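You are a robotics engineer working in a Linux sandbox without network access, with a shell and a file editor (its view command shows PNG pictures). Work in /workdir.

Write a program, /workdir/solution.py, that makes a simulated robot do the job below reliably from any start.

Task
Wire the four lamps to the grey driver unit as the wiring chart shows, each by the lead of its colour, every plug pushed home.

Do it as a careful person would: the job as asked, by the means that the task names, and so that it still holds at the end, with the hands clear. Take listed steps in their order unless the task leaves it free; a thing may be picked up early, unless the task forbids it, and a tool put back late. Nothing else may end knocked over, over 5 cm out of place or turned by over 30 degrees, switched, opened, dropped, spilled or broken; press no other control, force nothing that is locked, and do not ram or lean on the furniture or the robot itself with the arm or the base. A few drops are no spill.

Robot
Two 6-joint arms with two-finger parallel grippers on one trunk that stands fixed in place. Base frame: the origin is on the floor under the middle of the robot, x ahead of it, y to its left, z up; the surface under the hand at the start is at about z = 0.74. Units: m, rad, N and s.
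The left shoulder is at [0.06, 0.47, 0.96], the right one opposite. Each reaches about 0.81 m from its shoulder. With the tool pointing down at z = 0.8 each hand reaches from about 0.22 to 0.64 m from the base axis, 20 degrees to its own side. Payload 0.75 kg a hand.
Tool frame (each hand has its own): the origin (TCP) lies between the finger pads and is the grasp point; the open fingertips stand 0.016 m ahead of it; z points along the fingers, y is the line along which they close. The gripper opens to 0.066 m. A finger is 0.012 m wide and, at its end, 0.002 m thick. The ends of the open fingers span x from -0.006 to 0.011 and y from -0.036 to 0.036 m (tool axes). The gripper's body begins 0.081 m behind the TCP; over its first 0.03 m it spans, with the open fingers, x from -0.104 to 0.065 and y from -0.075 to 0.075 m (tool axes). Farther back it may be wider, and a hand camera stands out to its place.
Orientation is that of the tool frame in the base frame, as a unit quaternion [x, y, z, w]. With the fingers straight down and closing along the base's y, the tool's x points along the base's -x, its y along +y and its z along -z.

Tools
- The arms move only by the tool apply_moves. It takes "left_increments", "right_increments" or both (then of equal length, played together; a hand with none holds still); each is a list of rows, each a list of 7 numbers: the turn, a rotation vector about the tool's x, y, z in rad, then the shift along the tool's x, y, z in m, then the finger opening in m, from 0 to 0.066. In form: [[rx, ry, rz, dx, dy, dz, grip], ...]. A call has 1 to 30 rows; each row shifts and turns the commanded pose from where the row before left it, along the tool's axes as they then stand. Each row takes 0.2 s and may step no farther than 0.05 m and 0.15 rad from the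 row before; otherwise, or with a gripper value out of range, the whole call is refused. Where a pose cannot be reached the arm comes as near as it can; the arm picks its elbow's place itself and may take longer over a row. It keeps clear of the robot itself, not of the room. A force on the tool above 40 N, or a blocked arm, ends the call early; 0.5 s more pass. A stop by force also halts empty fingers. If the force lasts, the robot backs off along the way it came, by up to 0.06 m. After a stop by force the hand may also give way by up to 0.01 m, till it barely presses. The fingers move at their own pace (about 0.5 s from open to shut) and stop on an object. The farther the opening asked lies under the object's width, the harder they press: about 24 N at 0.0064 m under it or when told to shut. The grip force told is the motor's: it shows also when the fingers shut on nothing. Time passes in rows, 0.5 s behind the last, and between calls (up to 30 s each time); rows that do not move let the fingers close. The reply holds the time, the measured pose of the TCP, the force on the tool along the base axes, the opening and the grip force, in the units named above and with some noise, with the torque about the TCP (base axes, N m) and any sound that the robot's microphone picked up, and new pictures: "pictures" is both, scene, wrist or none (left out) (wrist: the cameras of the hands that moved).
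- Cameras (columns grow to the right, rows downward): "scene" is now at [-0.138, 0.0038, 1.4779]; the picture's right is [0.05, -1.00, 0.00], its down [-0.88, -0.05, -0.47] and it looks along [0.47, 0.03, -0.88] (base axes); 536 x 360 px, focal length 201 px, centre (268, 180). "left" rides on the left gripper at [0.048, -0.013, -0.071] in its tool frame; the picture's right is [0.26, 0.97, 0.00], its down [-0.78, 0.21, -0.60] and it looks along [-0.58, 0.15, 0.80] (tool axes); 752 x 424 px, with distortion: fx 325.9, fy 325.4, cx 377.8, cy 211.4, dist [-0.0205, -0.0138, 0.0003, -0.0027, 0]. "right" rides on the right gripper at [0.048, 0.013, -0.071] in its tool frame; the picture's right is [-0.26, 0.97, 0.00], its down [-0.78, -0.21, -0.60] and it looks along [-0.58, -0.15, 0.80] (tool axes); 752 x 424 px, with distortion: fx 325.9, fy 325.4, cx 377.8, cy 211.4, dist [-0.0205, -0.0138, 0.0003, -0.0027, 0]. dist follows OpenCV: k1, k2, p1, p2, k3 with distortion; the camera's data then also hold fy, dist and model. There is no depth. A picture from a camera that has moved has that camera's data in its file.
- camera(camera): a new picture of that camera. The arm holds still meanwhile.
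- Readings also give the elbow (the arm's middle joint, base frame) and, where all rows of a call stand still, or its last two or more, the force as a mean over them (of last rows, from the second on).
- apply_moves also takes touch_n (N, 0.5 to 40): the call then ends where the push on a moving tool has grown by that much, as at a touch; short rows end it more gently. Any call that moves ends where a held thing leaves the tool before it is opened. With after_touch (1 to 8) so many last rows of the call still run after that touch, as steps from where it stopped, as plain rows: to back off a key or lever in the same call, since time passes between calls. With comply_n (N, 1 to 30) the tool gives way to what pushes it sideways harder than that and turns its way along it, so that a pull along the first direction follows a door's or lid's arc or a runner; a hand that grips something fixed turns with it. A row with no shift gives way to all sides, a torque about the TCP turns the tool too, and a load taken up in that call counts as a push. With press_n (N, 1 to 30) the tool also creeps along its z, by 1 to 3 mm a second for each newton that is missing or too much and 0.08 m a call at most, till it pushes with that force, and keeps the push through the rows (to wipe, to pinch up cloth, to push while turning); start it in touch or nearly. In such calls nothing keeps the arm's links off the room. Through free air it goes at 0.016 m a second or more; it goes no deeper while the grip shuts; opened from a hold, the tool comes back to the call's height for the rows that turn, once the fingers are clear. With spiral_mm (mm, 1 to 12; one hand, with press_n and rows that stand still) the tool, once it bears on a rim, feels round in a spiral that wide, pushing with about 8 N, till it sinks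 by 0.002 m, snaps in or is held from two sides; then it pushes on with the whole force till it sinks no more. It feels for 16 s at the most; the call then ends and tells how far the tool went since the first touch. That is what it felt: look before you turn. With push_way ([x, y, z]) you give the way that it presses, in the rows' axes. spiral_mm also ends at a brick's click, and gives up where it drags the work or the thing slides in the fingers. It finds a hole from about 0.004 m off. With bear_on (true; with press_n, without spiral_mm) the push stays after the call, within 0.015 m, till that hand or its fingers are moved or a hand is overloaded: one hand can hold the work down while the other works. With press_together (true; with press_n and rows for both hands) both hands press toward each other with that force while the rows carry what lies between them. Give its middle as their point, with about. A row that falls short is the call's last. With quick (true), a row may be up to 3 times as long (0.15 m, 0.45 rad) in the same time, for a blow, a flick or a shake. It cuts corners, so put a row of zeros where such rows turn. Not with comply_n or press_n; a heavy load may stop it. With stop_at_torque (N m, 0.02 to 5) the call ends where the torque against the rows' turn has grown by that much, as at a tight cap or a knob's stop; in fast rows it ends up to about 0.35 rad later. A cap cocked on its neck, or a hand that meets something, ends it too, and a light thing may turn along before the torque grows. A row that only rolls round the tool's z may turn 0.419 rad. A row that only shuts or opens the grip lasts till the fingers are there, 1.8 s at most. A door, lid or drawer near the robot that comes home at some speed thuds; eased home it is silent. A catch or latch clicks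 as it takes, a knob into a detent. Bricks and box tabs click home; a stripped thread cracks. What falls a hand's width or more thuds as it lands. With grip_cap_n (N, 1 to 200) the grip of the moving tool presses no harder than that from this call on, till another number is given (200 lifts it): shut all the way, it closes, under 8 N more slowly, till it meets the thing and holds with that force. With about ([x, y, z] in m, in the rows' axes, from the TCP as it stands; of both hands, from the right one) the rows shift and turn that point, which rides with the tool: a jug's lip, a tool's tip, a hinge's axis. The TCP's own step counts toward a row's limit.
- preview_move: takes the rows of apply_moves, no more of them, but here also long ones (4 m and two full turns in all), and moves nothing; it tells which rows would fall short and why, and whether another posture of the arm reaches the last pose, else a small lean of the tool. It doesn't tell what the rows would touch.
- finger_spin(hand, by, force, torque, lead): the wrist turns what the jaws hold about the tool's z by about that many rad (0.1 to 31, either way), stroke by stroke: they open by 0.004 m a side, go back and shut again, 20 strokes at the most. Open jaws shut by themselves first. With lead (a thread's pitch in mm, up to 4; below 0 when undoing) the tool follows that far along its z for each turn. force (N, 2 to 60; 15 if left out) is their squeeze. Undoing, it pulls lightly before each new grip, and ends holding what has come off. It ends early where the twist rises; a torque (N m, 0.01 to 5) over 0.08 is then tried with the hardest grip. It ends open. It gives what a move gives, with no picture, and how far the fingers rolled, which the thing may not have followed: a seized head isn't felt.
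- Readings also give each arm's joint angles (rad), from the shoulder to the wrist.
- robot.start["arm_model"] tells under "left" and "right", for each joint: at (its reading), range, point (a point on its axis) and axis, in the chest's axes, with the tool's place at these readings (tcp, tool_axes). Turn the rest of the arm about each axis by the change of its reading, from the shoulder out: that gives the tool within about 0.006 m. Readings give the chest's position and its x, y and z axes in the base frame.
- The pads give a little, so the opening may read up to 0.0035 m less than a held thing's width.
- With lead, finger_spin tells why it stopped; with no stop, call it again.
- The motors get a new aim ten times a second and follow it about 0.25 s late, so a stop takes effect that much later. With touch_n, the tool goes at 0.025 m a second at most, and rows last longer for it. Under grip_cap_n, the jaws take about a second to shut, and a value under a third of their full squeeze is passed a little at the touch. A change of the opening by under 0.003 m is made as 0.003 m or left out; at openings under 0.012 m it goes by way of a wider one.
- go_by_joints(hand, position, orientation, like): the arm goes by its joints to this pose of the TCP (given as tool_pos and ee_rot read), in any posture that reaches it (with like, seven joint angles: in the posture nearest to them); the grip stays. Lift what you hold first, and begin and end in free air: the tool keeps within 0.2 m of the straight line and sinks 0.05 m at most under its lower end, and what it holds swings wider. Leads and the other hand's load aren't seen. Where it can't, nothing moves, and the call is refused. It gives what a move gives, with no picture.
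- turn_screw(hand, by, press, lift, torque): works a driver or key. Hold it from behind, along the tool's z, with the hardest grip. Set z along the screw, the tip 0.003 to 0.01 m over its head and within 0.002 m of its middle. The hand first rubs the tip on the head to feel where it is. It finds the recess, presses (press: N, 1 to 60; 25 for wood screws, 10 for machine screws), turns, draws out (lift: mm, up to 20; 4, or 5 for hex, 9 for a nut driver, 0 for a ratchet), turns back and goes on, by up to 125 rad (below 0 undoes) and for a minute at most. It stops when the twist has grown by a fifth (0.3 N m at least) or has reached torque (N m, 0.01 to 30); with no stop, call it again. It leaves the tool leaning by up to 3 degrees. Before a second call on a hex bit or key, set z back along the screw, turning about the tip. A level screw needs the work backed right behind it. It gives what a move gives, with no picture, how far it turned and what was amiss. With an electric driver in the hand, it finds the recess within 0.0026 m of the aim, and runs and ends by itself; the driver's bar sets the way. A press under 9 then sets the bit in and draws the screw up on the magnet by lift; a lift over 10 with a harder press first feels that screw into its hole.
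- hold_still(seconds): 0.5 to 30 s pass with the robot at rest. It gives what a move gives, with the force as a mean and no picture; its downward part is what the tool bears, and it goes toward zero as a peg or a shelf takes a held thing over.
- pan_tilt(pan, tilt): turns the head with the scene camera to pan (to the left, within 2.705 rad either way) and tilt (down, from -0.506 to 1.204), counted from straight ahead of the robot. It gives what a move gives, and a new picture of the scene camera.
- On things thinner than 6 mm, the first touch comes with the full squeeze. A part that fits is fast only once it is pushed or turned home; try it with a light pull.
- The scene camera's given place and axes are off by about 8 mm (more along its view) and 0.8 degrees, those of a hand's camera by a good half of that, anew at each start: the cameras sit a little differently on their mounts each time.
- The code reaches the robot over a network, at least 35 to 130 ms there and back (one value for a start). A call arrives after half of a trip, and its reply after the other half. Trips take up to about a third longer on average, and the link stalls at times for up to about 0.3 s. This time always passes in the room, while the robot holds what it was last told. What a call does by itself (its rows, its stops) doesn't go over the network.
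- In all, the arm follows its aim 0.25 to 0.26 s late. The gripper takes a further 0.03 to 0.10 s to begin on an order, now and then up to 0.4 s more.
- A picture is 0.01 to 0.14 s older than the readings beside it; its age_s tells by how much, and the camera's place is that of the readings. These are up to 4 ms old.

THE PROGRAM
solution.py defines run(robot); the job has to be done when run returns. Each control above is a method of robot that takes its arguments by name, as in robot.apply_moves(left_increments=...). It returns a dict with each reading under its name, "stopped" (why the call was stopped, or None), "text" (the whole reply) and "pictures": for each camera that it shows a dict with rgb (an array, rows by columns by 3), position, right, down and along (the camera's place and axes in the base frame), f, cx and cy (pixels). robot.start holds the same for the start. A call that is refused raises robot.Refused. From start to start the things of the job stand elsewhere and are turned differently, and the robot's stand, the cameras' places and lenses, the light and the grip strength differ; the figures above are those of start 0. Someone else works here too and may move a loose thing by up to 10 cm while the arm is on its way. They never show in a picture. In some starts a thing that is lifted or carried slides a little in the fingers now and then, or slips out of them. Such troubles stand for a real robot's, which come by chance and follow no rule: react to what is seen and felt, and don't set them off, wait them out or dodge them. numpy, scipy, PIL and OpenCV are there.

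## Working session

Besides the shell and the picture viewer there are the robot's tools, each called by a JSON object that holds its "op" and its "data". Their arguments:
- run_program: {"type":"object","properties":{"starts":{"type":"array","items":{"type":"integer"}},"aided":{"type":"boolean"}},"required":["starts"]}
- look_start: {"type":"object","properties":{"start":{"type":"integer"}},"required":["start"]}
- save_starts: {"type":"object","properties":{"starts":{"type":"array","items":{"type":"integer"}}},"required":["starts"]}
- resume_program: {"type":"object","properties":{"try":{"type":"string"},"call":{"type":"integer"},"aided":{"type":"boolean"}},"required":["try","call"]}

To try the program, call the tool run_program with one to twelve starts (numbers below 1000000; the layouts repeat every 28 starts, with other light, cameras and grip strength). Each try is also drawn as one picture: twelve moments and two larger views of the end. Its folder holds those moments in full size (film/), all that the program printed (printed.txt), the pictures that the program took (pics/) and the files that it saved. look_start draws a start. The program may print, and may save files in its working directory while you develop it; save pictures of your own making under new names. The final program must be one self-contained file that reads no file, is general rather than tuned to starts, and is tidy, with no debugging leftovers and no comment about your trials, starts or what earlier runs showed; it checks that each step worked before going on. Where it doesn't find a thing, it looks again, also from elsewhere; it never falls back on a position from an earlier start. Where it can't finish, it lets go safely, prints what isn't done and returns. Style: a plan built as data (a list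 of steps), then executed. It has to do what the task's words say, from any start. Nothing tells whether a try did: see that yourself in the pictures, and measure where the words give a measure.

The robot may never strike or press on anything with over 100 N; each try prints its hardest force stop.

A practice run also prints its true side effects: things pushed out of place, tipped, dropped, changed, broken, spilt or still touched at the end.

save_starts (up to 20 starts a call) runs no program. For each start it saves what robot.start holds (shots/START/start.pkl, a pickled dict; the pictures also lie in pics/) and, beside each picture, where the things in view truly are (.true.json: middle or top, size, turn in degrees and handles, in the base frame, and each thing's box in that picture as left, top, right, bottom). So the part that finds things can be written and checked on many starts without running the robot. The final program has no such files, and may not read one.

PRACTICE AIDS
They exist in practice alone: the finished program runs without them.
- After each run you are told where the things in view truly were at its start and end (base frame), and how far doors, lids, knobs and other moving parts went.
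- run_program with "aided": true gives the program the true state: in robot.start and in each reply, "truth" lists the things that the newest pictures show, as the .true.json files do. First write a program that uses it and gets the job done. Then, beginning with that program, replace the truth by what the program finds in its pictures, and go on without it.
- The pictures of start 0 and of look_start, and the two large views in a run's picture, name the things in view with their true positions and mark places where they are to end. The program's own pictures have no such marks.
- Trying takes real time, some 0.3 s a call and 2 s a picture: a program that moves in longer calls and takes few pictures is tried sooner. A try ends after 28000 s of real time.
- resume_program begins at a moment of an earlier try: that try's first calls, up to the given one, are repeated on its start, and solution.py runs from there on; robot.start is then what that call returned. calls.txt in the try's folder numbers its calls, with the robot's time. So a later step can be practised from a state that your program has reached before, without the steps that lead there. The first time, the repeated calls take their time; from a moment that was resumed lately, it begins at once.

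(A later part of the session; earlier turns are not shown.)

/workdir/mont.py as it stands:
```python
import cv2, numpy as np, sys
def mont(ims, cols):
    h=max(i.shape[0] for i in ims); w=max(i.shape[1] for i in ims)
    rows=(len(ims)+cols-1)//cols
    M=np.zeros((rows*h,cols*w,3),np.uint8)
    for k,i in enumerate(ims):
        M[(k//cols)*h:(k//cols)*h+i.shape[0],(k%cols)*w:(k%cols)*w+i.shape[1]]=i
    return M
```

View /workdir/v/a.png

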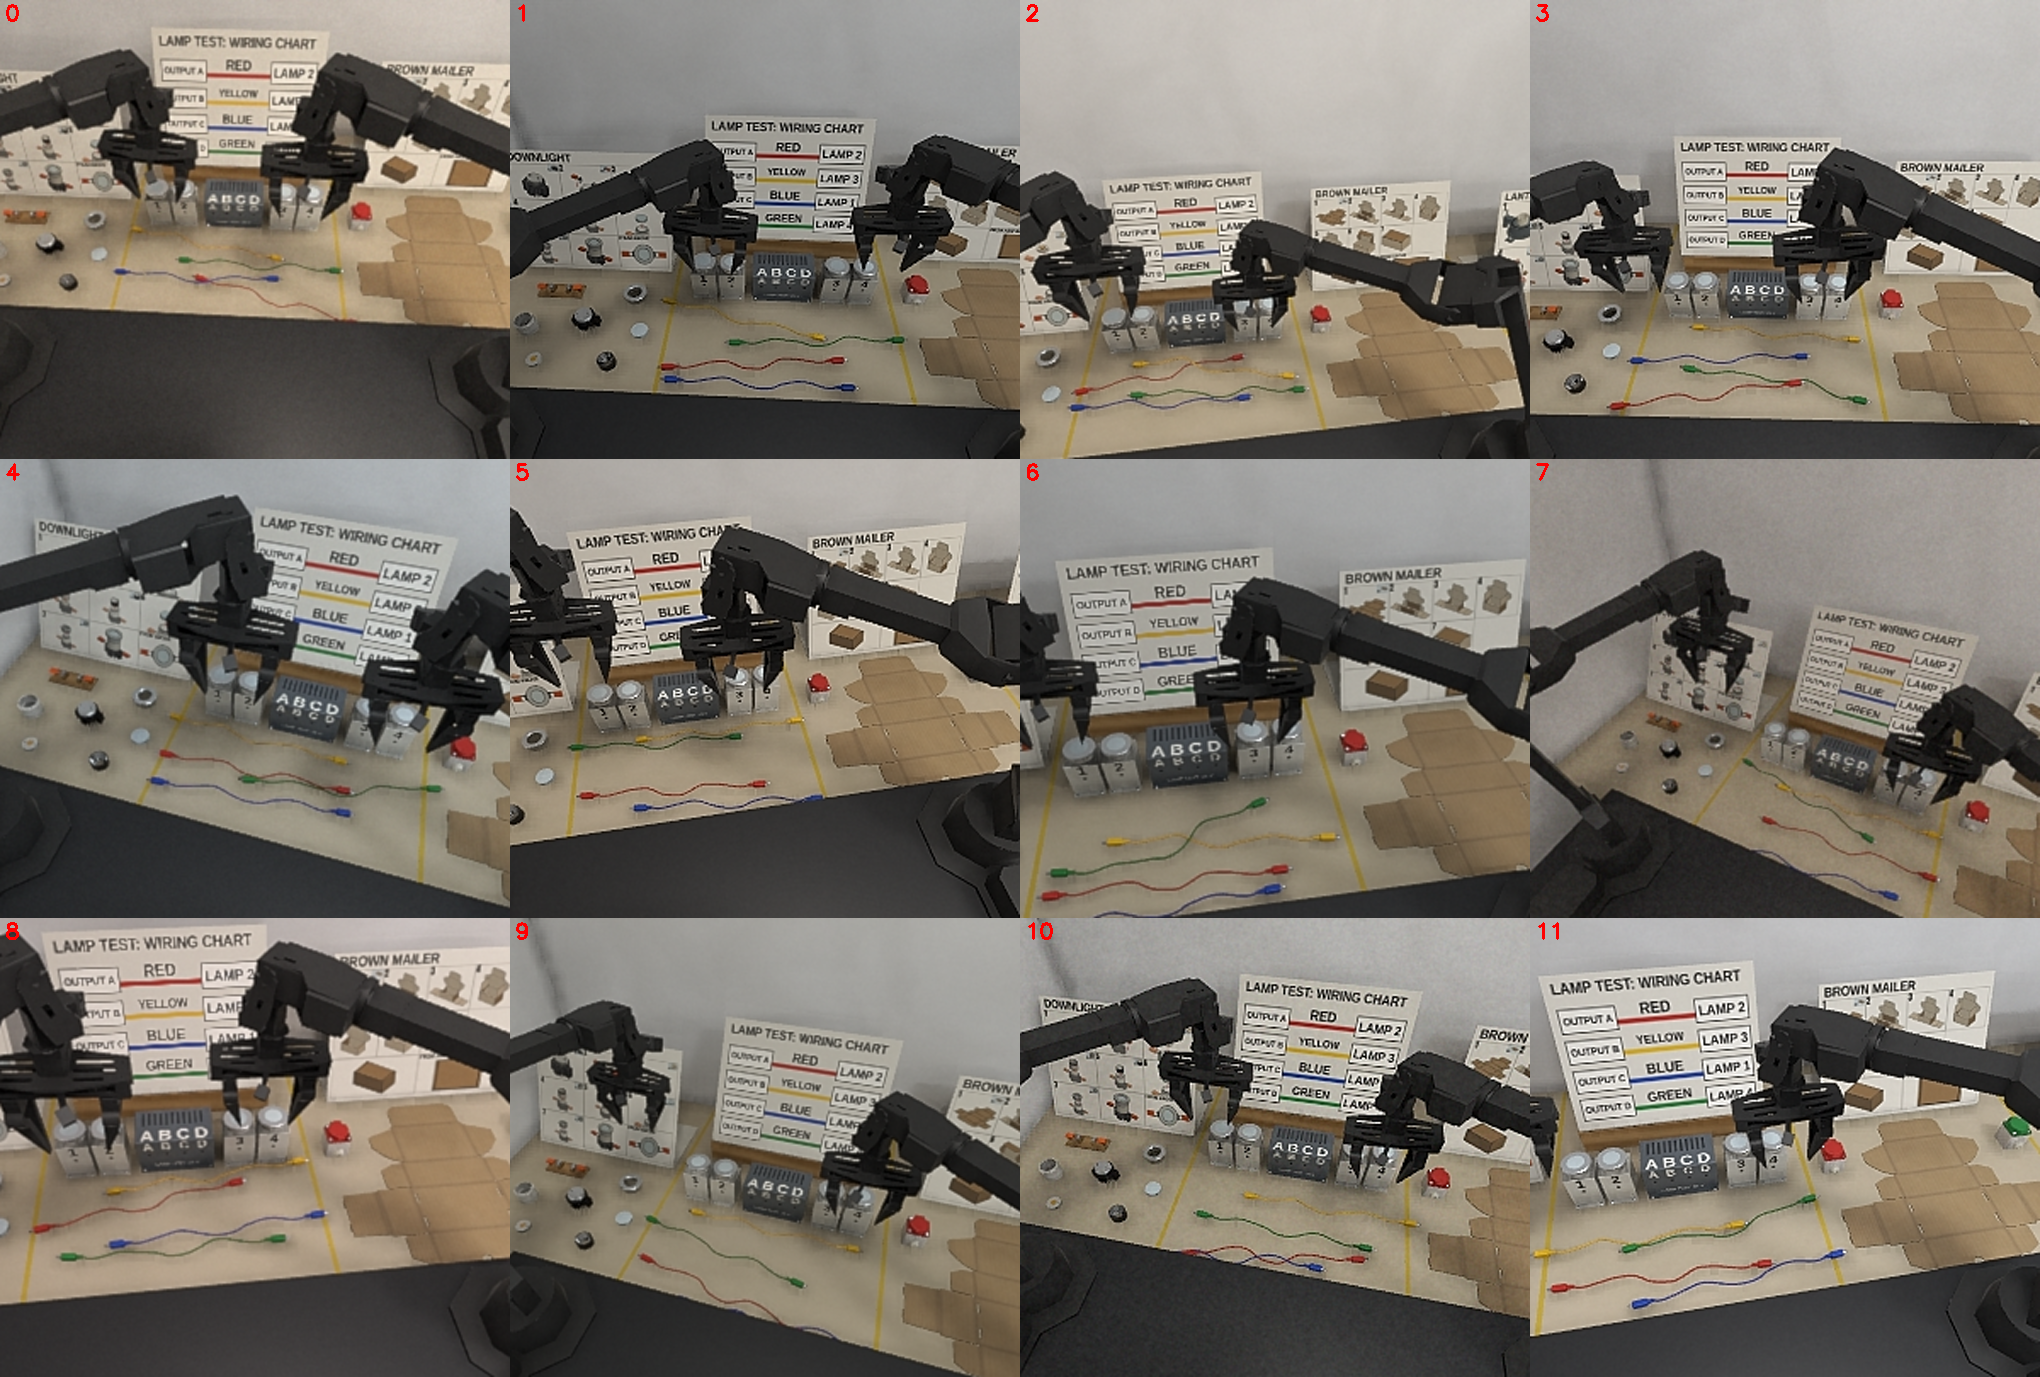

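View /workdir/v/b.png

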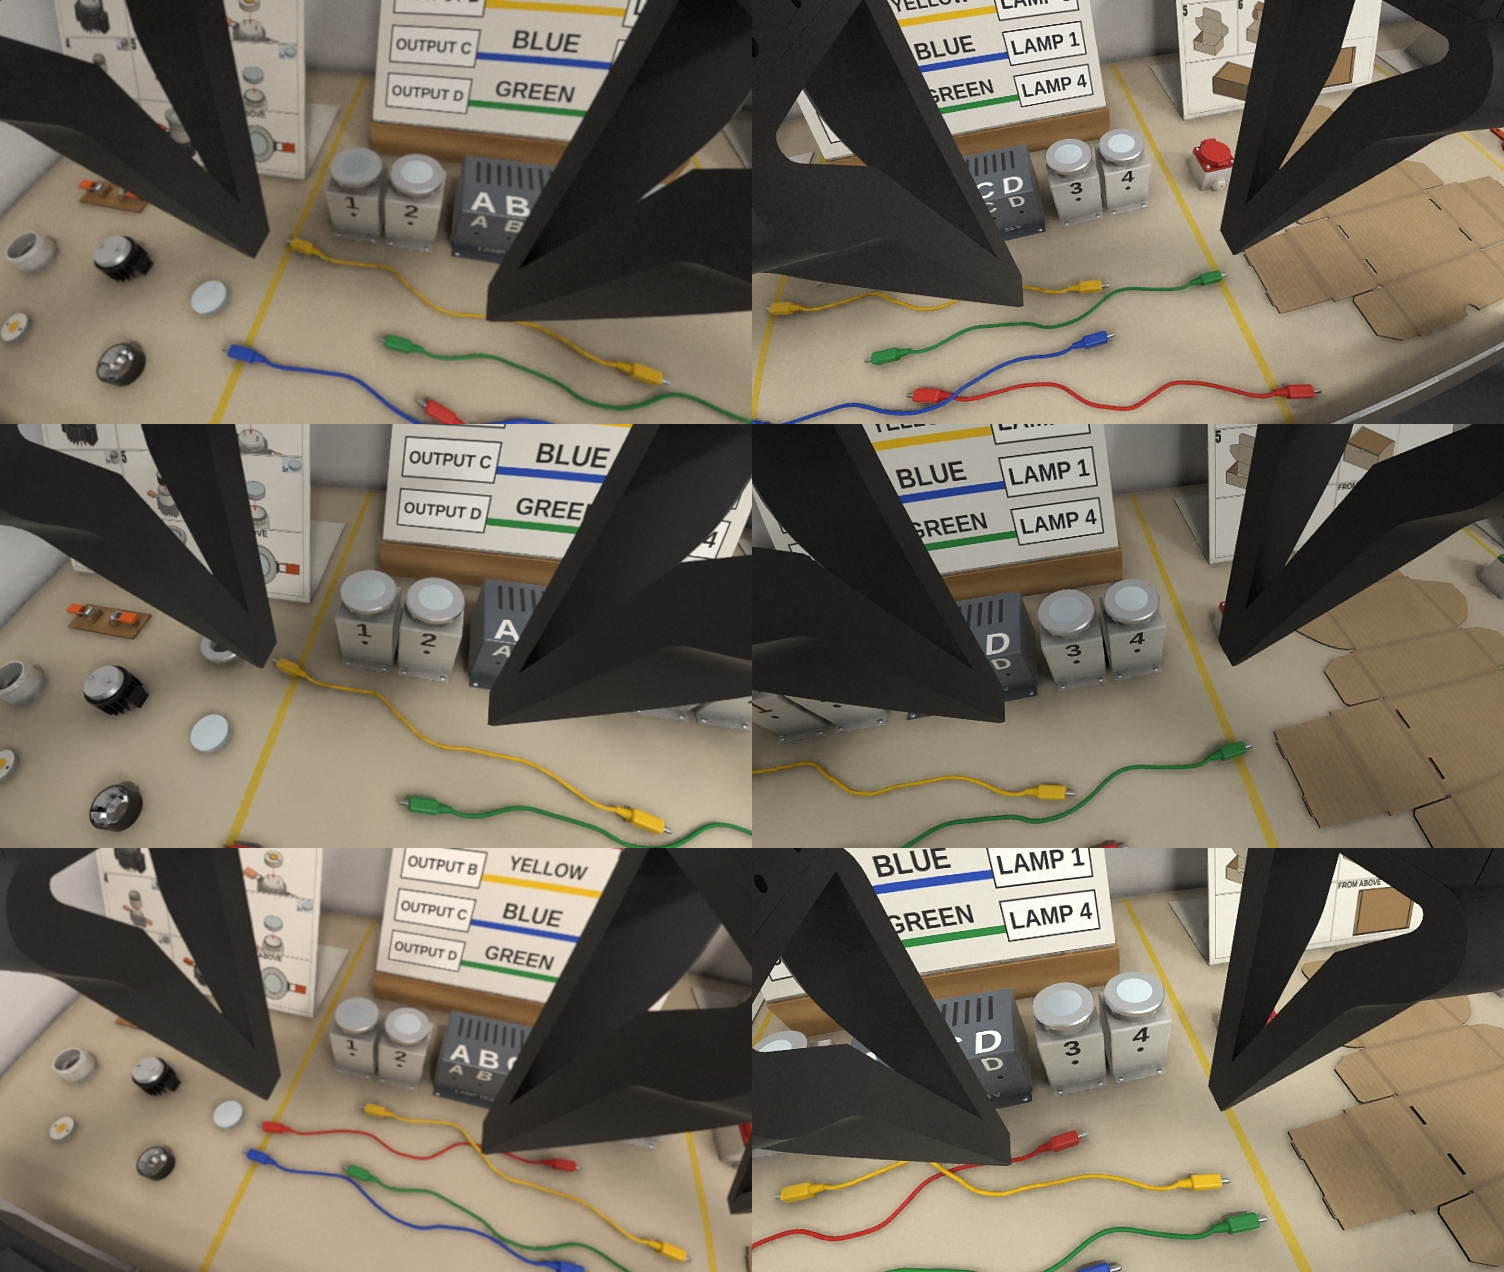

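```bash
cd /workdir; python3 -c "
import cv2
from mont import mont
ims=[]
for s in range(12,28):
    im=cv2.imread(f'shots/{s}/pics/000_scene.png')
    im=cv2.resize(im[20:270,130:430],None,fx=1.5,fy=1.5,interpolation=cv2.INTER_CUBIC)
    cv2.putText(im,str(s),(5,20),0,0.7,(0,0,255),2)
    ims.append(im)
cv2.imwrite('v/a.png',mont(ims,4))
"
python3 -c "
import json,pickle,numpy as np
names=set()
for s in range(28):
    T={}
    for c in ('scene','left','right'):
        for t in json.load(open(f'shots/{s}/pics/000_{c}.true.json'))['things']:
            T[(t['name'],tuple(t['centre']))]=t; names.add(t['name'])
    out=[]
    for col in ('red','yellow','blue','green'):
        out.append(col[0]+' '+' '.join('(%.2f,%.2f)'%k[1][:2] for k in T if k[0]==col+' plug'))
    ex=[(k[1][:2],T[k].get('yaw')) for k in T if k[0]=='frosted lens']
    d=pickle.load(open(f'shots/{s}/start.pkl','rb'))
    print(s,' | '.join(out),ex, 'z',set(k[1][2] for k in T if 'plug' in k[0]), np.round(d['pictures']['scene']['position'],2))
print(names)
"
```

```text
0 r (0.32,0.11) (0.21,-0.26) | y (0.47,0.30) (0.39,-0.08) | b (0.33,0.31) (0.33,-0.07) | g (0.37,0.15) (0.36,-0.23) [((0.378, 0.38), -90.0)] z {0.746} [-0.14  0.    1.48]
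1 r (0.28,0.20) (0.32,-0.19) | y (0.47,0.23) (0.38,-0.15) | b (0.25,0.18) (0.25,-0.20) | g (0.35,0.05) (0.38,-0.34) [((0.378, 0.28), -90.0)] z {0.746} [-0.13  0.    1.49]
2 r (0.38,0.36) (0.43,-0.02) | y (0.44,0.23) (0.36,-0.14) | b (0.34,0.36) (0.32,-0.02) | g (0.35,0.23) (0.32,-0.16) [] z {0.746} [-0.12 -0.01  1.5 ]
3 r (0.24,0.33) (0.30,-0.06) | y (0.46,0.18) (0.42,-0.20) | b (0.35,0.31) (0.37,-0.07) | g (0.33,0.19) (0.26,-0.19) [((0.378, 0.38), -90.0)] z {0.746} [-0.12  0.    1.5 ]
4 r (0.35,0.31) (0.37,-0.08) | y (0.46,0.32) (0.44,-0.06) | b (0.28,0.30) (0.32,-0.09) | g (0.34,0.11) (0.43,-0.26) [] z {0.746} [-0.13  0.02  1.49]
5 r (0.31,0.28) (0.28,-0.10) | y (0.45,0.16) (0.45,-0.23) | b (0.26,0.16) (0.22,-0.22) | g (0.45,0.31) (0.42,-0.07) [((0.378, 0.38), -90.0)] z {0.746} [-0.13 -0.01  1.48]
6 r (0.28,0.28) (0.28,-0.11) | y (0.37,0.18) (0.33,-0.20) | b (0.22,0.30) (0.24,-0.09) | g (0.32,0.27) (0.42,-0.09) [((0.378, 0.38), -90.0)] z {0.746} [-0.12 -0.01  1.5 ]
7 r (0.31,0.25) (0.33,-0.14) | y (0.42,0.26) (0.44,-0.13) | b (0.25,-0.07) | g (0.46,0.39) (0.37,0.01) [] z {0.746} [-0.13  0.04  1.5 ]
8 r (0.37,0.30) (0.44,-0.08) | y (0.45,0.16) (0.49,-0.22) | b (0.32,0.15) (0.35,-0.23) | g (0.30,0.24) (0.30,-0.14) [] z {0.746} [-0.13 -0.01  1.48]
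9 r (0.29,0.38) | y (0.45,0.31) (0.45,-0.07) | b  | g (0.40,0.41) (0.32,0.03) [((0.378, 0.48), -90.0)] z {0.746} [-0.13  0.02  1.49]
10 r (0.28,-0.13) | y (0.41,0.14) (0.41,-0.25) | b (0.24,-0.04) | g (0.33,0.24) (0.32,-0.15) [((0.378, 0.38), -90.0)] z {0.747, 0.746} [-0.13  0.02  1.48]
11 r (0.30,0.28) (0.29,-0.10) | y (0.39,0.32) (0.39,-0.07) | b (0.25,0.13) (0.28,-0.25) | g (0.37,0.15) (0.43,-0.23) [((0.378, 0.38), -90.0)] z {0.746} [-0.13 -0.01  1.49]
12 r (0.32,0.16) (0.29,-0.23) | y (0.50,0.32) (0.38,-0.04) | b (0.25,0.17) (0.24,-0.22) | g (0.45,0.26) (0.33,-0.10) [((0.378, 0.38), -90.0)] z {0.746} [-0.12  0.01  1.5 ]
13 r (0.25,0.29) (0.30,-0.09) | y (0.45,0.10) (0.43,-0.28) | b (0.37,0.14) (0.25,-0.23) | g (0.31,0.31) (0.36,-0.07) [] z {0.746} [-0.12  0.    1.5 ]
14 r (0.28,0.09) (0.37,-0.28) | y (0.43,0.09) (0.48,-0.29) | b (0.23,0.20) (0.23,-0.19) | g (0.37,0.25) (0.27,-0.12) [] z {0.746, 0.747} [-0.12  0.01  1.5 ]
15 r (0.31,0.03) (0.42,-0.34) | y (0.43,0.18) (0.43,-0.20) | b (0.37,0.05) (0.30,-0.33) | g (0.31,0.20) (0.34,-0.18) [((0.378, 0.28), -90.0)] z {0.746, 0.747} [-0.12  0.01  1.5 ]
16 r (0.25,0.26) (0.27,-0.12) | y (0.41,0.09) (0.34,-0.29) | b (0.24,0.07) (0.24,-0.31) | g (0.46,0.19) (0.43,-0.19) [] z {0.746} [-0.14 -0.01  1.48]
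17 r (0.29,0.14) (0.28,-0.24) | y (0.47,0.26) (0.41,-0.12) | b (0.23,0.14) (0.24,-0.24) | g (0.35,0.25) (0.32,-0.14) [((0.378, 0.33), -90.0)] z {0.746} [-0.12  0.    1.49]
18 r (0.30,0.22) (0.29,-0.16) | y (0.45,0.18) (0.39,-0.20) | b (0.26,-0.34) | g (0.43,0.03) (0.34,-0.35) [((0.378, 0.28), -90.0)] z {0.746} [-0.13 -0.01  1.48]
19 r (0.30,0.20) (0.35,-0.18) | y (0.42,0.19) (0.51,-0.19) | b (0.23,0.17) (0.23,-0.21) | g (0.36,0.34) (0.32,-0.04) [((0.378, 0.43), -90.0)] z {0.746} [-0.12  0.02  1.5 ]
20 r (0.28,0.08) (0.39,-0.29) | y (0.40,0.15) (0.43,-0.23) | b (0.22,0.16) (0.22,-0.23) | g (0.45,0.08) (0.34,-0.28) [((0.378, 0.33), -90.0)] z {0.746, 0.747} [-0.14  0.01  1.48]
21 r (0.38,0.25) (0.43,-0.13) | y (0.40,0.13) (0.34,-0.25) | b (0.30,0.25) | g (0.41,0.26) (0.34,-0.12) [] z {0.746} [-0.14 -0.01  1.48]
22 r (0.30,0.36) (0.26,-0.02) | y (0.41,0.25) (0.49,-0.13) | b (0.37,0.41) (0.25,0.05) | g (0.37,0.24) (0.45,-0.13) [] z {0.746, 0.747} [-0.12  0.01  1.49]
23 r (0.29,0.03) (0.35,-0.35) | y (0.39,0.06) (0.46,-0.32) | b (0.22,0.16) | g (0.44,0.04) (0.41,-0.35) [((0.378, 0.28), -90.0)] z {0.746} [-0.14 -0.02  1.48]
24 r (0.43,0.09) (0.34,-0.28) | y (0.49,0.27) (0.40,-0.10) | b (0.24,0.12) (0.23,-0.26) | g (0.32,0.17) (0.43,-0.20) [((0.378, 0.33), -90.0)] z {0.746, 0.747} [-0.13 -0.    1.48]
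25 r (0.37,0.25) (0.29,-0.13) | y (0.41,0.16) (0.46,-0.22) | b  | g (0.43,0.09) (0.34,-0.28) [((0.378, 0.33), -90.0)] z {0.746} [-0.13  0.    1.49]
26 r (0.28,0.14) (0.30,-0.25) | y (0.43,0.09) (0.51,-0.29) | b (0.38,0.24) (0.32,-0.14) | g (0.31,0.22) (0.36,-0.15) [] z {0.746} [-0.13 -0.    1.48]
27 r (0.30,0.14) (0.31,-0.25) | y (0.40,0.27) (0.42,-0.12) | b (0.24,0.19) | g (0.32,0.34) (0.34,-0.04) [((0.378, 0.38), -90.0)] z {0.746} [-0.13  0.01  1.48]
{'brown mailer left wall top', 'red sample socket', 'heat sink', 'red plug', 'yellow lead', 'blue lead', 'reflector', 'yellow plug', 'bezel', 'blue plug', 'red lead', 'socket lid', 'brown mailer left inner wall', 'frosted lens', 'brown mailer left outer wall', 'green lead', 'green plug'}
```

View /workdir/v/a.png

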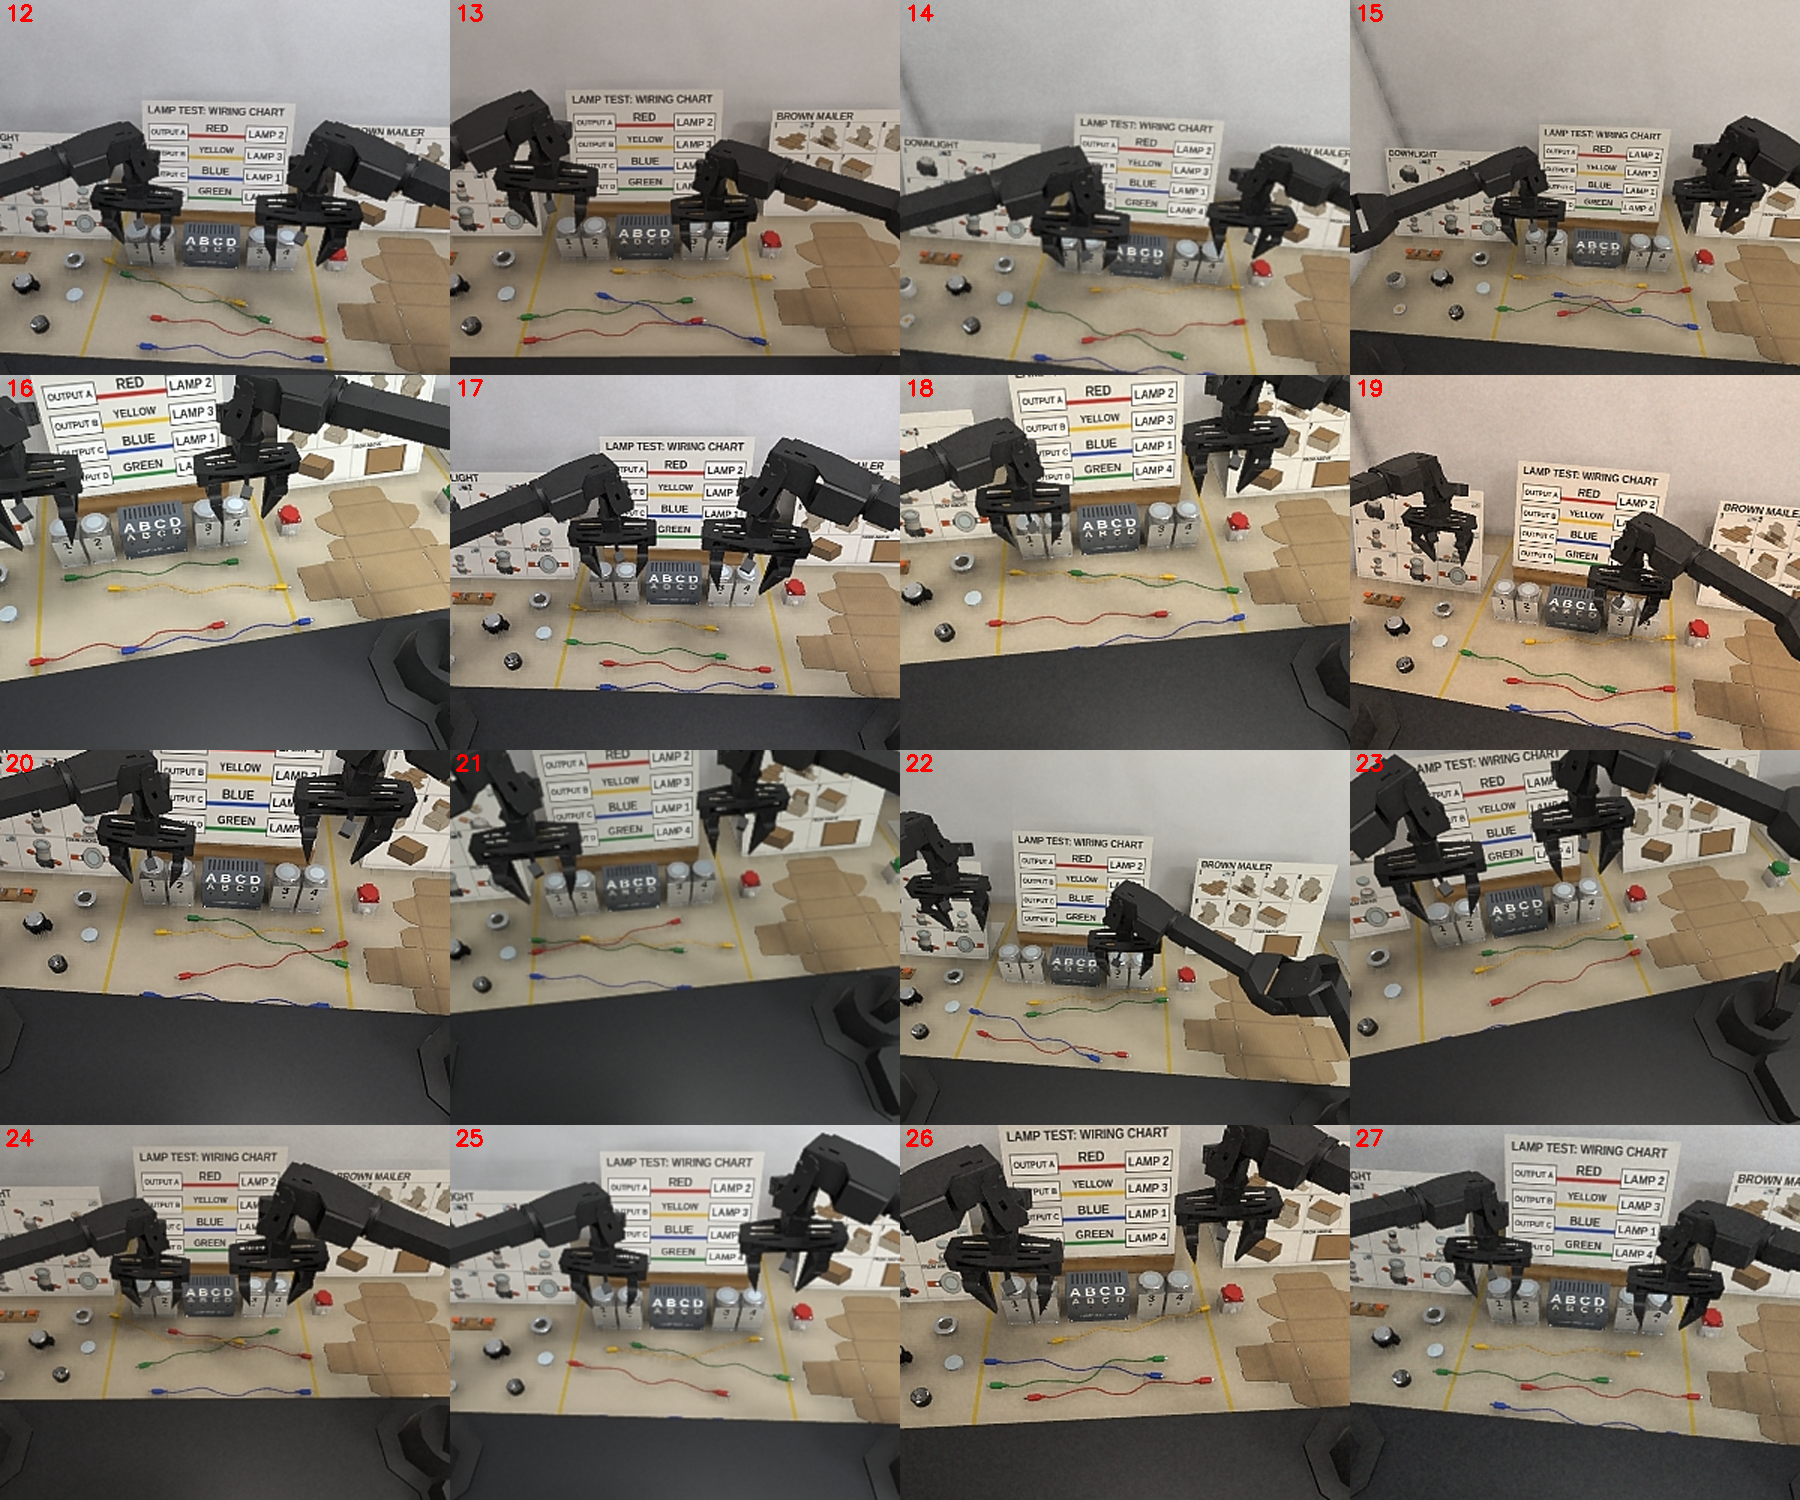

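```bash
cd /workdir; cat > lib0.py <<'E'
import numpy as np, cv2, pickle, time
from scipy.spatial.transform import Rotation as Rot
np.set_printoptions(precision=4, suppress=True, linewidth=160)
DOWN = np.array([[-1.,0,0],[0,1,0],[0,0,-1]])
def rz(a): return Rot.from_rotvec([0,0,a]).as_matrix()
def ry(a): return Rot.from_rotvec([0,a,0]).as_matrix()
def rx(a): return Rot.from_rotvec([a,0,0]).as_matrix()
def ori(yaw=0,tilt=0,roll=0):
    return rz(np.radians(yaw))@rx(np.radians(roll))@ry(-np.radians(tilt))@DOWN
LOG=[]
class Arm:
    def __init__(s,robot,name):
        s.robot=robot; s.name=name; s.take(robot.start); s.cp=s.p.copy(); s.cR=s.R.copy(); s.grip=0.066
    def take(s,r):
        s.r=r; s.p=np.array(r[s.name+'_tool_pos']); s.R=Rot.from_quat(r[s.name+'_ee_rot']).as_matrix()
        s.q=np.array(r[s.name+'_joint angles']); s.F=np.array(r[s.name+'_force'])
    def rows(s,p,R,step=0.03,astep=0.12,grip=None,n=None):
        if grip is not None: s.grip=grip
        rv=Rot.from_matrix(s.cR.T@R).as_rotvec()
        n=n or max(1,int(np.ceil(np.linalg.norm(p-s.cp)/step)),int(np.ceil(np.linalg.norm(rv)/astep)))
        out=[]; Rk=s.cR; d=(np.array(p)-s.cp)/n
        for k in range(n):
            out.append([*map(float,rv/n),*map(float,Rk.T@d),s.grip]); Rk=Rk@Rot.from_rotvec(rv/n).as_matrix()
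        s.cp=np.array(p,float); s.cR=R.copy()
        return out
    def go(s,p,R,pics=None,still=0,step=0.03,grip=None,tag='',**kw):
        rows=s.rows(np.array(p,float),R,step=step,grip=grip)+[[0,0,0,0,0,0,s.grip]]*still
        while rows:
            k=dict(kw)
            if pics and len(rows)<=30: k['pictures']=pics
            r=s.robot.apply_moves(**{s.name+'_increments':rows[:30]},**k); rows=rows[30:]
        s.take(r); s.show(tag); LOG.append((tag,s.name,s.cp.copy(),s.cR.copy(),r))
        return r
    def show(s,tag=''):
        r=s.r
        print(tag,s.name,'t',r['clock'],'cmd',s.cp,'err mm',np.round((s.p-s.cp)*1e3,1),'deg',np.round(np.degrees(Rot.from_matrix(s.R@s.cR.T).as_rotvec()),1),'F',s.F,'open',r[s.name+'_opening'],r[s.name+'_grip_force'],'q',s.q,r['stopped'])
def save(): pickle.dump(LOG,open('log.pkl','wb'))
E
cat lib0.py - > solution.py <<'E'
def run(robot):
    L=Arm(robot,'left'); R=Arm(robot,'right')
    print([a for a in dir(robot) if not a.startswith('_')])
    r=R.go([0.33,-0.30,1.0],ori(0,0),pics='both',still=2)
    print(r['text'])
    for k in range(2): R.go(R.cp,R.cR,still=2)
    r=L.go([0.33,0.30,1.0],ori(0,0),pics='both',still=2)
    L.go([0.40,0.10,0.90],ori(0,20),pics='wrist',still=2)
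    L.go([0.44,0.05,0.83],ori(0,30),pics='wrist',still=2)
    L.go([0.47,0.05,0.80],ori(0,30),pics='both',still=2)
    L.go([0.47,0.05,0.80],ori(0,30),pics='wrist',still=4,grip=0.013)
    L.go([0.47,0.16,0.80],ori(0,30),pics='wrist',still=2)
    L.go([0.47,0.16,0.80],ori(0,30),pics='wrist',still=4,grip=0.066)
    for k in range(6): L.go(L.cp+[0,0.001,0],L.cR,still=1)
    for k in range(6): L.go(L.cp+[0,-0.001,0],L.cR,still=1)
    for k in range(6): L.go(L.cp+[0,0,0.001],L.cR,still=1)
    L.go([0.40,0.18,0.86],ori(0,0),still=2)
    L.go([0.373,0.155,0.80],ori(90,20),pics='both',still=2)
    R.go([0.40,-0.10,0.88],ori(60,20),pics='both',still=2)
    R.go([0.42,-0.05,0.84],ori(80,30),pics='both',still=2)
    r=robot.preview_move(right_increments=[[0,0,0,0,0,0.01,0.066]])
    print(r)
    save()
E
```

```text
(no output)
```

{"op": "run_program", "data": {"starts": [0], "aided": true}}

```text
start 0: the program ran to its end; ended at 49 s after 33 calls; force stops 0; side effects: none; picture: runs/004_start0/film.png
truly, at the start (base frame, m): blue lead middle [0.322, 0.12, 0.745]; blue plug middle [0.329, 0.313, 0.746], turned -128.0 degrees; blue plug middle [0.327, -0.073, 0.746], turned -112.0 degrees; red lead middle [0.269, -0.079, 0.743]; red plug middle [0.319, 0.107, 0.746], turned -131.0 degrees; red plug middle [0.215, -0.264, 0.746], turned -66.0 degrees; green lead middle [0.368, -0.037, 0.743]; green plug middle [0.373, 0.155, 0.746], turned -124.0 degrees; green plug middle [0.359, -0.23, 0.746], turned -49.0 degrees; yellow lead middle [0.431, 0.107, 0.743]; yellow plug middle [0.466, 0.296, 0.746], turned -146.0 degrees; yellow plug middle [0.391, -0.082, 0.746], turned -61.0 degrees; frosted lens middle [0.378, 0.38, 0.746], turned -90.0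 degrees; brown mailer left inner wall middle [0.343, -0.327, 0.741], turned to 0.0 degrees (shut 90.0, open 0.0); reflector middle [0.288, 0.435, 0.75], turned -90.0 degrees; bezel middle [0.488, 0.415, 0.75], turned -90.0 degrees
truly, at the end (base frame, m): blue lead middle [0.322, 0.12, 0.745]; blue plug middle [0.329, 0.313, 0.746], turned -128.0 degrees; blue plug middle [0.327, -0.073, 0.746], turned -112.0 degrees; red lead middle [0.269, -0.079, 0.743]; red plug middle [0.319, 0.107, 0.746], turned -131.0 degrees; green lead middle [0.368, -0.037, 0.743]; green plug middle [0.373, 0.155, 0.746], turned -124.0 degrees; green plug middle [0.359, -0.23, 0.746], turned -49.0 degrees; yellow lead middle [0.431, 0.107, 0.743]; yellow plug middle [0.466, 0.296, 0.746], turned -146.0 degrees; yellow plug middle [0.391, -0.082, 0.746], turned -61.0 degrees; frosted lens middle [0.378, 0.38, 0.746], turned -90.0 degrees; socket lid middle [0.522, -0.305, 0.794], turned to -0.0 degrees (shut 0.0, open 115.0); bezel middle [0.488, 0.415, 0.75], turned -90.0 degrees; red sample socket middle [0.518, -0.305, 0.768], turned -90.0 degrees; reflector middle [0.288, 0.435, 0.75], turned -90.0 degrees
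truly, parts that move: brown mailer left inner wall turns from 90 (shut) to 0 (open) degrees: 0 at the start, 0 to 0 on the way, 0 at the end; brown mailer left wall top turns from 90 (shut) to 0 (open) degrees: 0 at the start, 0 to 0 on the way, 0 at the end; brown mailer left outer wall turns from 90 (shut) to 0 (open) degrees: -0 at the start, -0 to -0 on the way, -0 at the end; socket lid turns from 0 (shut) to 115 (open) degrees: -0 at the start, -0 to -0 on the way, -0 at the end; brown mailer left front ear turns from 90 (shut) to 0 (open) degrees: -0 at the start, -0 to -0 on the way, -0 at the end; brown mailer left back ear turns from 90 (shut) to 0 (open) degrees: 0 at the start, 0 to 0 on the way, 0 at the end
me': 'blue lead', 'centre': [0.322, 0.12, 0.745], 'corners': [[0.329, 0.289, 0.746], [0.327, -0.049, 0.746], [0.327, -0.049, 0.746], [0.329, 0.289, 0.746]], 'top_z': 0.751}, {'name': 'blue plug', 'centre': [0.329, 0.313, 0.746], 'size': [0.013, 0.013, 0.05], 'yaw': -128.0, 'tilt': 90, 'foot_top_z': [0.74, 0.753]}, {'name': 'blue plug', 'centre': [0.327, -0.073, 0.746], 'size': [0.013, 0.013, 0.05], 'yaw': -112.0, 'tilt': 90, 'foot_top_z': [0.74, 0.753]}, {'name': 'red lead', 'centre': [0.269, -0.079, 0.743], 'corners': [[0.221, -0.241, 0.746], [0.221, -0.241, 0.746], [0.312, 0.084, 0.746], [0.312, 0.084, 0.746]], 'top_z': 0.746}, {'name': 'red plug', 'centre': [0.319, 0.107, 0.746], 'size': [0.013, 0.013, 0.05], 'yaw': -131.0, 'tilt': 90, 'foot_top_z': [0.74, 0.753]}, {'name': 'green lead', 'centre': [0.368, -0.037, 0.743], 'corners': [[0.372, 0.132, 0.746], [0.36, -0.206, 0.746], [0.36, -0.206, 0.746], [0.372, 0.132, 0.746]], 'top_z': 0.746}, {'name': 'green plug', 'centre': [0.373, 0.155, 0.746], 'size': [0.013, 0.013, 0.05], 'yaw': -124.0, 'tilt': 90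, 'foot_top_z': [0.74, 0.753]}, {'name': 'green plug', 'centre': [0.359, -0.23, 0.746], 'size': [0.013, 0.013, 0.05], 'yaw': -49.0, 'tilt': 90, 'foot_top_z': [0.74, 0.753]}, {'name': 'yellow lead', 'centre': [0.431, 0.107, 0.743], 'corners': [[0.396, -0.059, 0.746], [0.396, -0.059, 0.746], [0.462, 0.273, 0.746], [0.462, 0.273, 0.746]], 'top_z': 0.746}, {'name': 'yellow plug', 'centre': [0.466, 0.296, 0.746], 'size': [0.013, 0.013, 0.05], 'yaw': -146.0, 'tilt': 90, 'foot_top_z': [0.74, 0.753]}, {'name': 'yellow plug', 'centre': [0.391, -0.082, 0.746], 'size': [0.013, 0.013, 0.05], 'yaw': -61.0, 'tilt': 90, 'foot_top_z': [0.74, 0.753]}, {'name': 'frosted lens', 'centre': [0.378, 0.38, 0.746], 'size': [0.04, 0.04, 0.012], 'yaw': -90.0, 'tilt': 0, 'foot_top_z': [0.74, 0.752]}, {'name': 'socket lid', 'centre': [0.522, -0.305, 0.794], 'handles': [[0.498, -0.305, 0.794]], 'moves': 'turns', 'axis': [0.0, 1.0, 0.0], 'pivot': [0.546, -0.305, 0.793], 'now': -0.0, 'shut_open': [0.0, 115.0]}, {'name': 'bezel', 'centre': [0.488, 0.415, 0.75], 'size': [0.06, 0.06, 0.021], 'yaw': -90.0, 'tilt': 0, 'foot_top_z': [0.74, 0.761]}, {'name': 'red sample socket', 'centre': [0.518, -0.305, 0.768], 'size': [0.05, 0.064, 0.056], 'yaw': -90.0, 'tilt': 0, 'foot_top_z': [0.74, 0.796]}, {'name': 'reflector', 'centre': [0.288, 0.435, 0.75], 'size': [0.04, 0.04, 0.02], 'yaw': -90.0, 'tilt': 0, 'foot_top_z': [0.74, 0.76]}], 'pictures': {}}
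```

```bash
cd /workdir; ls runs/004_start0 runs/004_start0/pics; cut -c1-330 runs/004_start0/printed.txt; head -8 runs/004_start0/calls.txt | cut -c1-300
```

```text
runs/004_start0:
calls.txt
film
film.png
log.pkl
pics
printed.txt
solution.py

runs/004_start0/pics:
000_left.json
000_left.png
000_right.json
000_right.png
000_scene.json
000_scene.png
001_right.json
001_right.png
001_scene.json
001_scene.png
004_left.json
004_left.png
004_scene.json
004_scene.png
005_left.json
005_left.png
006_left.json
006_left.png
007_left.json
007_left.png
007_scene.json
007_scene.png
008_left.json
008_left.png
009_left.json
009_left.png
010_left.json
010_left.png
035_left.json
035_left.png
035_scene.json
035_scene.png
036_right.json
036_right.png
036_scene.json
036_scene.png
037_right.json
037_right.png
037_scene.json
037_scene.png
['Refused', 'start']
 right t 2.7 cmd [ 0.33 -0.3   1.  ] err mm [ 0.7  2.5 -1.8] deg [0.3 0.6 0. ] F [6.  4.5 1.2] open 0.066 0.0 q [ 0.562 -0.099  0.     1.894  0.009  1.353  0.559] None
clock: 2.7
left_tool_pos: [0.317, 0.1577, 1.032]
left_ee_rot: [0.002, 1.0, 0.009, -0.007]
left_force: [0.9, -1.1, 1.5]
left_mean force: [1.22, -1.0, 0.81]
left_torque: [0.01, 0.06, -0.05]
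left_opening: 0.066
left_grip_force: 0.0
left_joint angles: [0.883, 0.169, 0.0, 1.449, 0.0, 1.546, 0.878]
left_elbow: [0.1291, 0.3861, 1.2461]
right_tool_pos: [0.3307, -0.2975, 0.9982]
right_ee_rot: [0.0, 1.0, 0.003, -0.005]
right_force: [6.0, 4.5, 1.2]
right_mean force: [6.51, 5.36, 2.01]
right_torque: [-0.14, 0.06, -0.09]
right_opening: 0.066
right_grip_force: 0.0
right_joint angles: [0.562, -0.099, 0.0, 1.894, 0.009, 1.353, 0.559]
right_elbow: [0.0848, -0.4539, 1.2641]
right joints allow a turn about the tool's z of: [2.443, -3.491]
chest position: [-0.0001, 0.0001, 0.9601]
chest axes: [[1.0, 0.0, 0.0], [0.0, 1.0, 0.0], [0.0, 0.0, 1.0]]
head pan, tilt: [0.054, 1.084]
 right t 4.0 cmd [ 0.33 -0.3   1.  ] err mm [ 0.5  2.4 -1.9] deg [0.3 0.6 0. ] F [5.9 5.3 1.7] open 0.066 0.0 q [ 0.562 -0.101  0.     1.895  0.009  1.353  0.559] None
 right t 5.2 cmd [ 0.33 -0.3   1.  ] err mm [ 0.4  2.2 -2. ] deg [0.3 0.6 0. ] F [6.2 4.2 1.4] open 0.066 0.1 q [ 0.562 -0.101  0.     1.895  0.009  1.353  0.559] None
 left t 7.3 cmd [0.33 0.3  1.  ] err mm [ 2.8 -2.4 -0.3] deg [-0.2  0.5  0. ] F [ 6.1 -4.5  1.2] open 0.066 0.1 q [ 0.56  -0.094  0.     1.883  0.007  1.36   0.557] None
 left t 9.9 cmd [0.4 0.1 0.9] err mm [ 0.   3.5 -0.7] deg [0.2 0.3 0. ] F [-5.9  8.7 -0.7] open 0.066 0.0 q [ 0.932  0.442  0.     1.536 -0.333  0.984  1.093] None
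 left t 11.8 cmd [0.44 0.05 0.83] err mm [1.5 4.6 0.7] deg [0.1 0.5 0.4] F [-5.5  9.3  2.9] open 0.066 0.1 q [ 0.974  0.709  0.     1.363 -0.576  0.853  1.316] None
 left t 13.2 cmd [0.47 0.05 0.8 ] err mm [-0.8  2.   0. ] deg [-0.   0.3  0.5] F [-7.  10.2  1.8] open 0.066 0.0 q [ 0.932  0.82   0.     1.265 -0.576  0.82   1.286] None
 left t 15.1 cmd [0.47 0.05 0.8 ] err mm [-0.3  2.   0.3] deg [0.3 0.5 0.3] F [-7.1  9.6  2.1] open 0.0126 0.0 q [ 0.932  0.822  0.     1.258 -0.576  0.827  1.283] None
 left t 17.0 cmd [0.47 0.16 0.8 ] err mm [ 1.  -1.4 -6.8] deg [0.6 0.8 0.1] F [ 7.9 -7.2 -4.9] open 0.0126 0.1 q [ 0.785  0.618  0.     1.695 -0.7    0.576  1.333] None
 left t 19.1 cmd [0.47 0.16 0.8 ] err mm [ 1.  -1.4 -6.1] deg [0.6 0.7 0.1] F [ 6.5 -7.4 -4.8] open 0.066 0.1 q [ 0.785  0.616  0.     1.696 -0.703  0.574  1.335] None
 left t 20.1 cmd [0.47  0.161 0.8  ] err mm [ 0.3 -1.7 -6.6] deg [0.6 0.7 0.1] F [ 7.6 -7.6 -4.6] open 0.066 0.1 q [ 0.785  0.613  0.     1.703 -0.707  0.571  1.339] None
 left t 21.1 cmd [0.47  0.162 0.8  ] err mm [-0.1 -2.2 -6. ] deg [0.6 0.7 0.1] F [ 7.2 -8.4 -3. ] open 0.066 0.2 q [ 0.785  0.611  0.     1.705 -0.709  0.571  1.339] None
 left t 22.2 cmd [0.47  0.163 0.8  ] err mm [-0.9 -2.3 -5.8] deg [0.5 0.7 0. ] F [ 7.3 -7.9 -4.7] open 0.066 0.1 q [ 0.785  0.607  0.     1.71  -0.71   0.569  1.339] None
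 left t 23.2 cmd [0.47  0.164 0.8  ] err mm [-1.  -3.1 -5.8] deg [0.5 0.7 0. ] F [ 7.4 -7.8 -3.8] open 0.066 0.1 q [ 0.784  0.607  0.     1.712 -0.71   0.567  1.339] None
 left t 24.2 cmd [0.47  0.165 0.8  ] err mm [-0.8 -3.1 -6.6] deg [ 0.5  0.7 -0.1] F [ 7.3 -7.5 -4.7] open 0.066 0.0 q [ 0.782  0.607  0.     1.716 -0.714  0.562  1.342] None
 left t 25.3 cmd [0.47  0.166 0.8  ] err mm [-2.2 -3.  -6.5] deg [ 0.5  0.7 -0.1] F [ 6.9 -7.7 -4.3] open 0.066 0.1 q [ 0.782  0.602  0.     1.724 -0.717  0.56   1.346] None
 left t 26.3 cmd [0.47  0.165 0.8  ] err mm [-2.2 -1.9 -6.5] deg [ 0.5  0.7 -0.1] F [ 5.2 -5.5 -4.9] open 0.066 0.1 q [ 0.782  0.602  0.     1.724 -0.717  0.56   1.346] None
 left t 27.4 cmd [0.47  0.164 0.8  ] err mm [-2.3 -0.7 -6.4] deg [ 0.5  0.7 -0.1] F [ 3.3 -3.5 -4.7] open 0.066 0.1 q [ 0.782  0.602  0.     1.724 -0.717  0.56   1.346] None
 left t 28.4 cmd [0.47  0.163 0.8  ] err mm [-2.3  1.  -6.4] deg [0.7 0.8 0.1] F [ 0.2  0.2 -3.8] open 0.066 0.0 q [ 0.782  0.602  0.     1.724 -0.716  0.564  1.346] None
 left t 29.4 cmd [0.47  0.162 0.8  ] err mm [-2.4  2.2 -6.3] deg [0.7 0.8 0.2] F [-0.5  1.4 -2.3] open 0.066 0.0 q [ 0.782  0.602  0.     1.724 -0.716  0.565  1.346] None
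 left t 30.4 cmd [0.47  0.161 0.8  ] err mm [-2.1  2.8 -5.6] deg [0.6 0.8 0.4] F [-3.1  4.5 -1.3] open 0.066 0.1 q [ 0.782  0.6    0.     1.721 -0.712  0.569  1.346] None
 left t 31.5 cmd [0.47 0.16 0.8 ] err mm [-1.7  3.6 -4.8] deg [0.6 0.8 0.5] F [-3.7  4.1 -1.2] open 0.066 0.1 q [ 0.782  0.6    0.     1.719 -0.71   0.572  1.346] None
 left t 32.5 cmd [0.47  0.16  0.801] err mm [-1.   3.1 -5.1] deg [0.5 0.8 0.7] F [-3.2  4.2 -2.6] open 0.066 0.1 q [ 0.782  0.6    0.     1.716 -0.705  0.574  1.344] None
 left t 33.5 cmd [0.47  0.16  0.802] err mm [-0.9  2.8 -5.9] deg [0.4 0.8 0.6] F [-2.8  3.3 -1.7] open 0.066 0.0 q [ 0.782  0.6    0.     1.714 -0.705  0.574  1.344] None
 left t 34.6 cmd [0.47  0.16  0.803] err mm [-0.8  2.7 -6.6] deg [0.4 0.8 0.6] F [-0.5  0.9 -3.5] open 0.066 0.1 q [ 0.782  0.6    0.     1.714 -0.705  0.574  1.344] None
 left t 35.6 cmd [0.47  0.16  0.804] err mm [-1.1  2.9 -7.6] deg [0.5 0.9 0.7] F [ 0.6  0.5 -3.4] open 0.066 0.2 q [ 0.782  0.6    0.     1.714 -0.702  0.578  1.34 ] None
 left t 36.7 cmd [0.47  0.16  0.805] err mm [-1.4  3.  -8.5] deg [0.5 0.9 0.7] F [ 2.2 -1.4 -4.4] open 0.066 0.1 q [ 0.782  0.6    0.     1.714 -0.7    0.579  1.339] None
 left t 37.7 cmd [0.47  0.16  0.806] err mm [-1.6  3.1 -9.3] deg [0.7 1.  0.7] F [ 2.1 -1.7 -5.9] open 0.066 0.2 q [ 0.782  0.6    0.     1.714 -0.698  0.581  1.335] None
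 left t 39.7 cmd [0.4  0.18 0.86] err mm [-5.2  0.6 -9.8] deg [ 0.9  1.1 -0.2] F [-1.4  0.1 -5. ] open 0.066 0.0 q [0.714 0.468 0.    1.632 0.002 1.066 0.709] None
 left t 43.6 cmd [0.373 0.155 0.8  ] err mm [1.9 1.7 1.8] deg [-0.1  0.3  0.1] F [-6.7  9.   1.9] open 0.066 0.0 q [ 0.878  0.71   0.     1.421 -0.223  1.292  2.543] None
 right t 46.6 cmd [ 0.4  -0.1   0.88] err mm [ 0.1 -1.8  0.5] deg [-0.2  0.7 -0.4] F [-5.8 -6.7  0.4] open 0.066 0.0 q [ 0.789  0.407  0.     1.663  0.133  0.749 -0.332] None
 right t 48.5 cmd [ 0.42 -0.05  0.84] err mm [-4.3  2.7 -0.8] deg [-0.1  0.8  0.5] F [-8.3 -6.4  1.6] open 0.066 0.1 q [ 0.759  0.599  0.     1.541  0.532  0.649 -1.012] None
{'stopped': None, 'text': 'every row is in reach', 'every row is in reach': '', 'truth': [{'name': 'blue lead', 'centre': [0.322, 0.12, 0.745], 'corners': [[0.329, 0.289, 0.746], [0.327, -0.049, 0.746], [0.327, -0.049, 0.746], [0.329, 0.289, 0.746]], 'top_z': 0.751}, {'name': 'blue plug', 'centre': [0.329, 0.313, 0.746], 'size':
1 2.7 s apply_moves
2 4.0 s apply_moves
3 5.2 s apply_moves
4 7.3 s apply_moves
5 9.9 s apply_moves
6 11.8 s apply_moves
7 13.2 s apply_moves
8 15.1 s apply_moves
```

```bash
cd /workdir; python3 -c "
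import cv2
from mont import mont
ims=[]
for n in ('005_left','006_left','007_left','008_left','009_left','035_left','036_right','037_right'):
    im=cv2.imread(f'runs/004_start0/pics/{n}.png')[::-1,::-1].copy()
    cv2.putText(im,n,(5,20),0,0.7,(0,0,255),2)
    ims.append(im)
cv2.imwrite('v/b.png',mont(ims,2))
"
```

```text
(no output)
```

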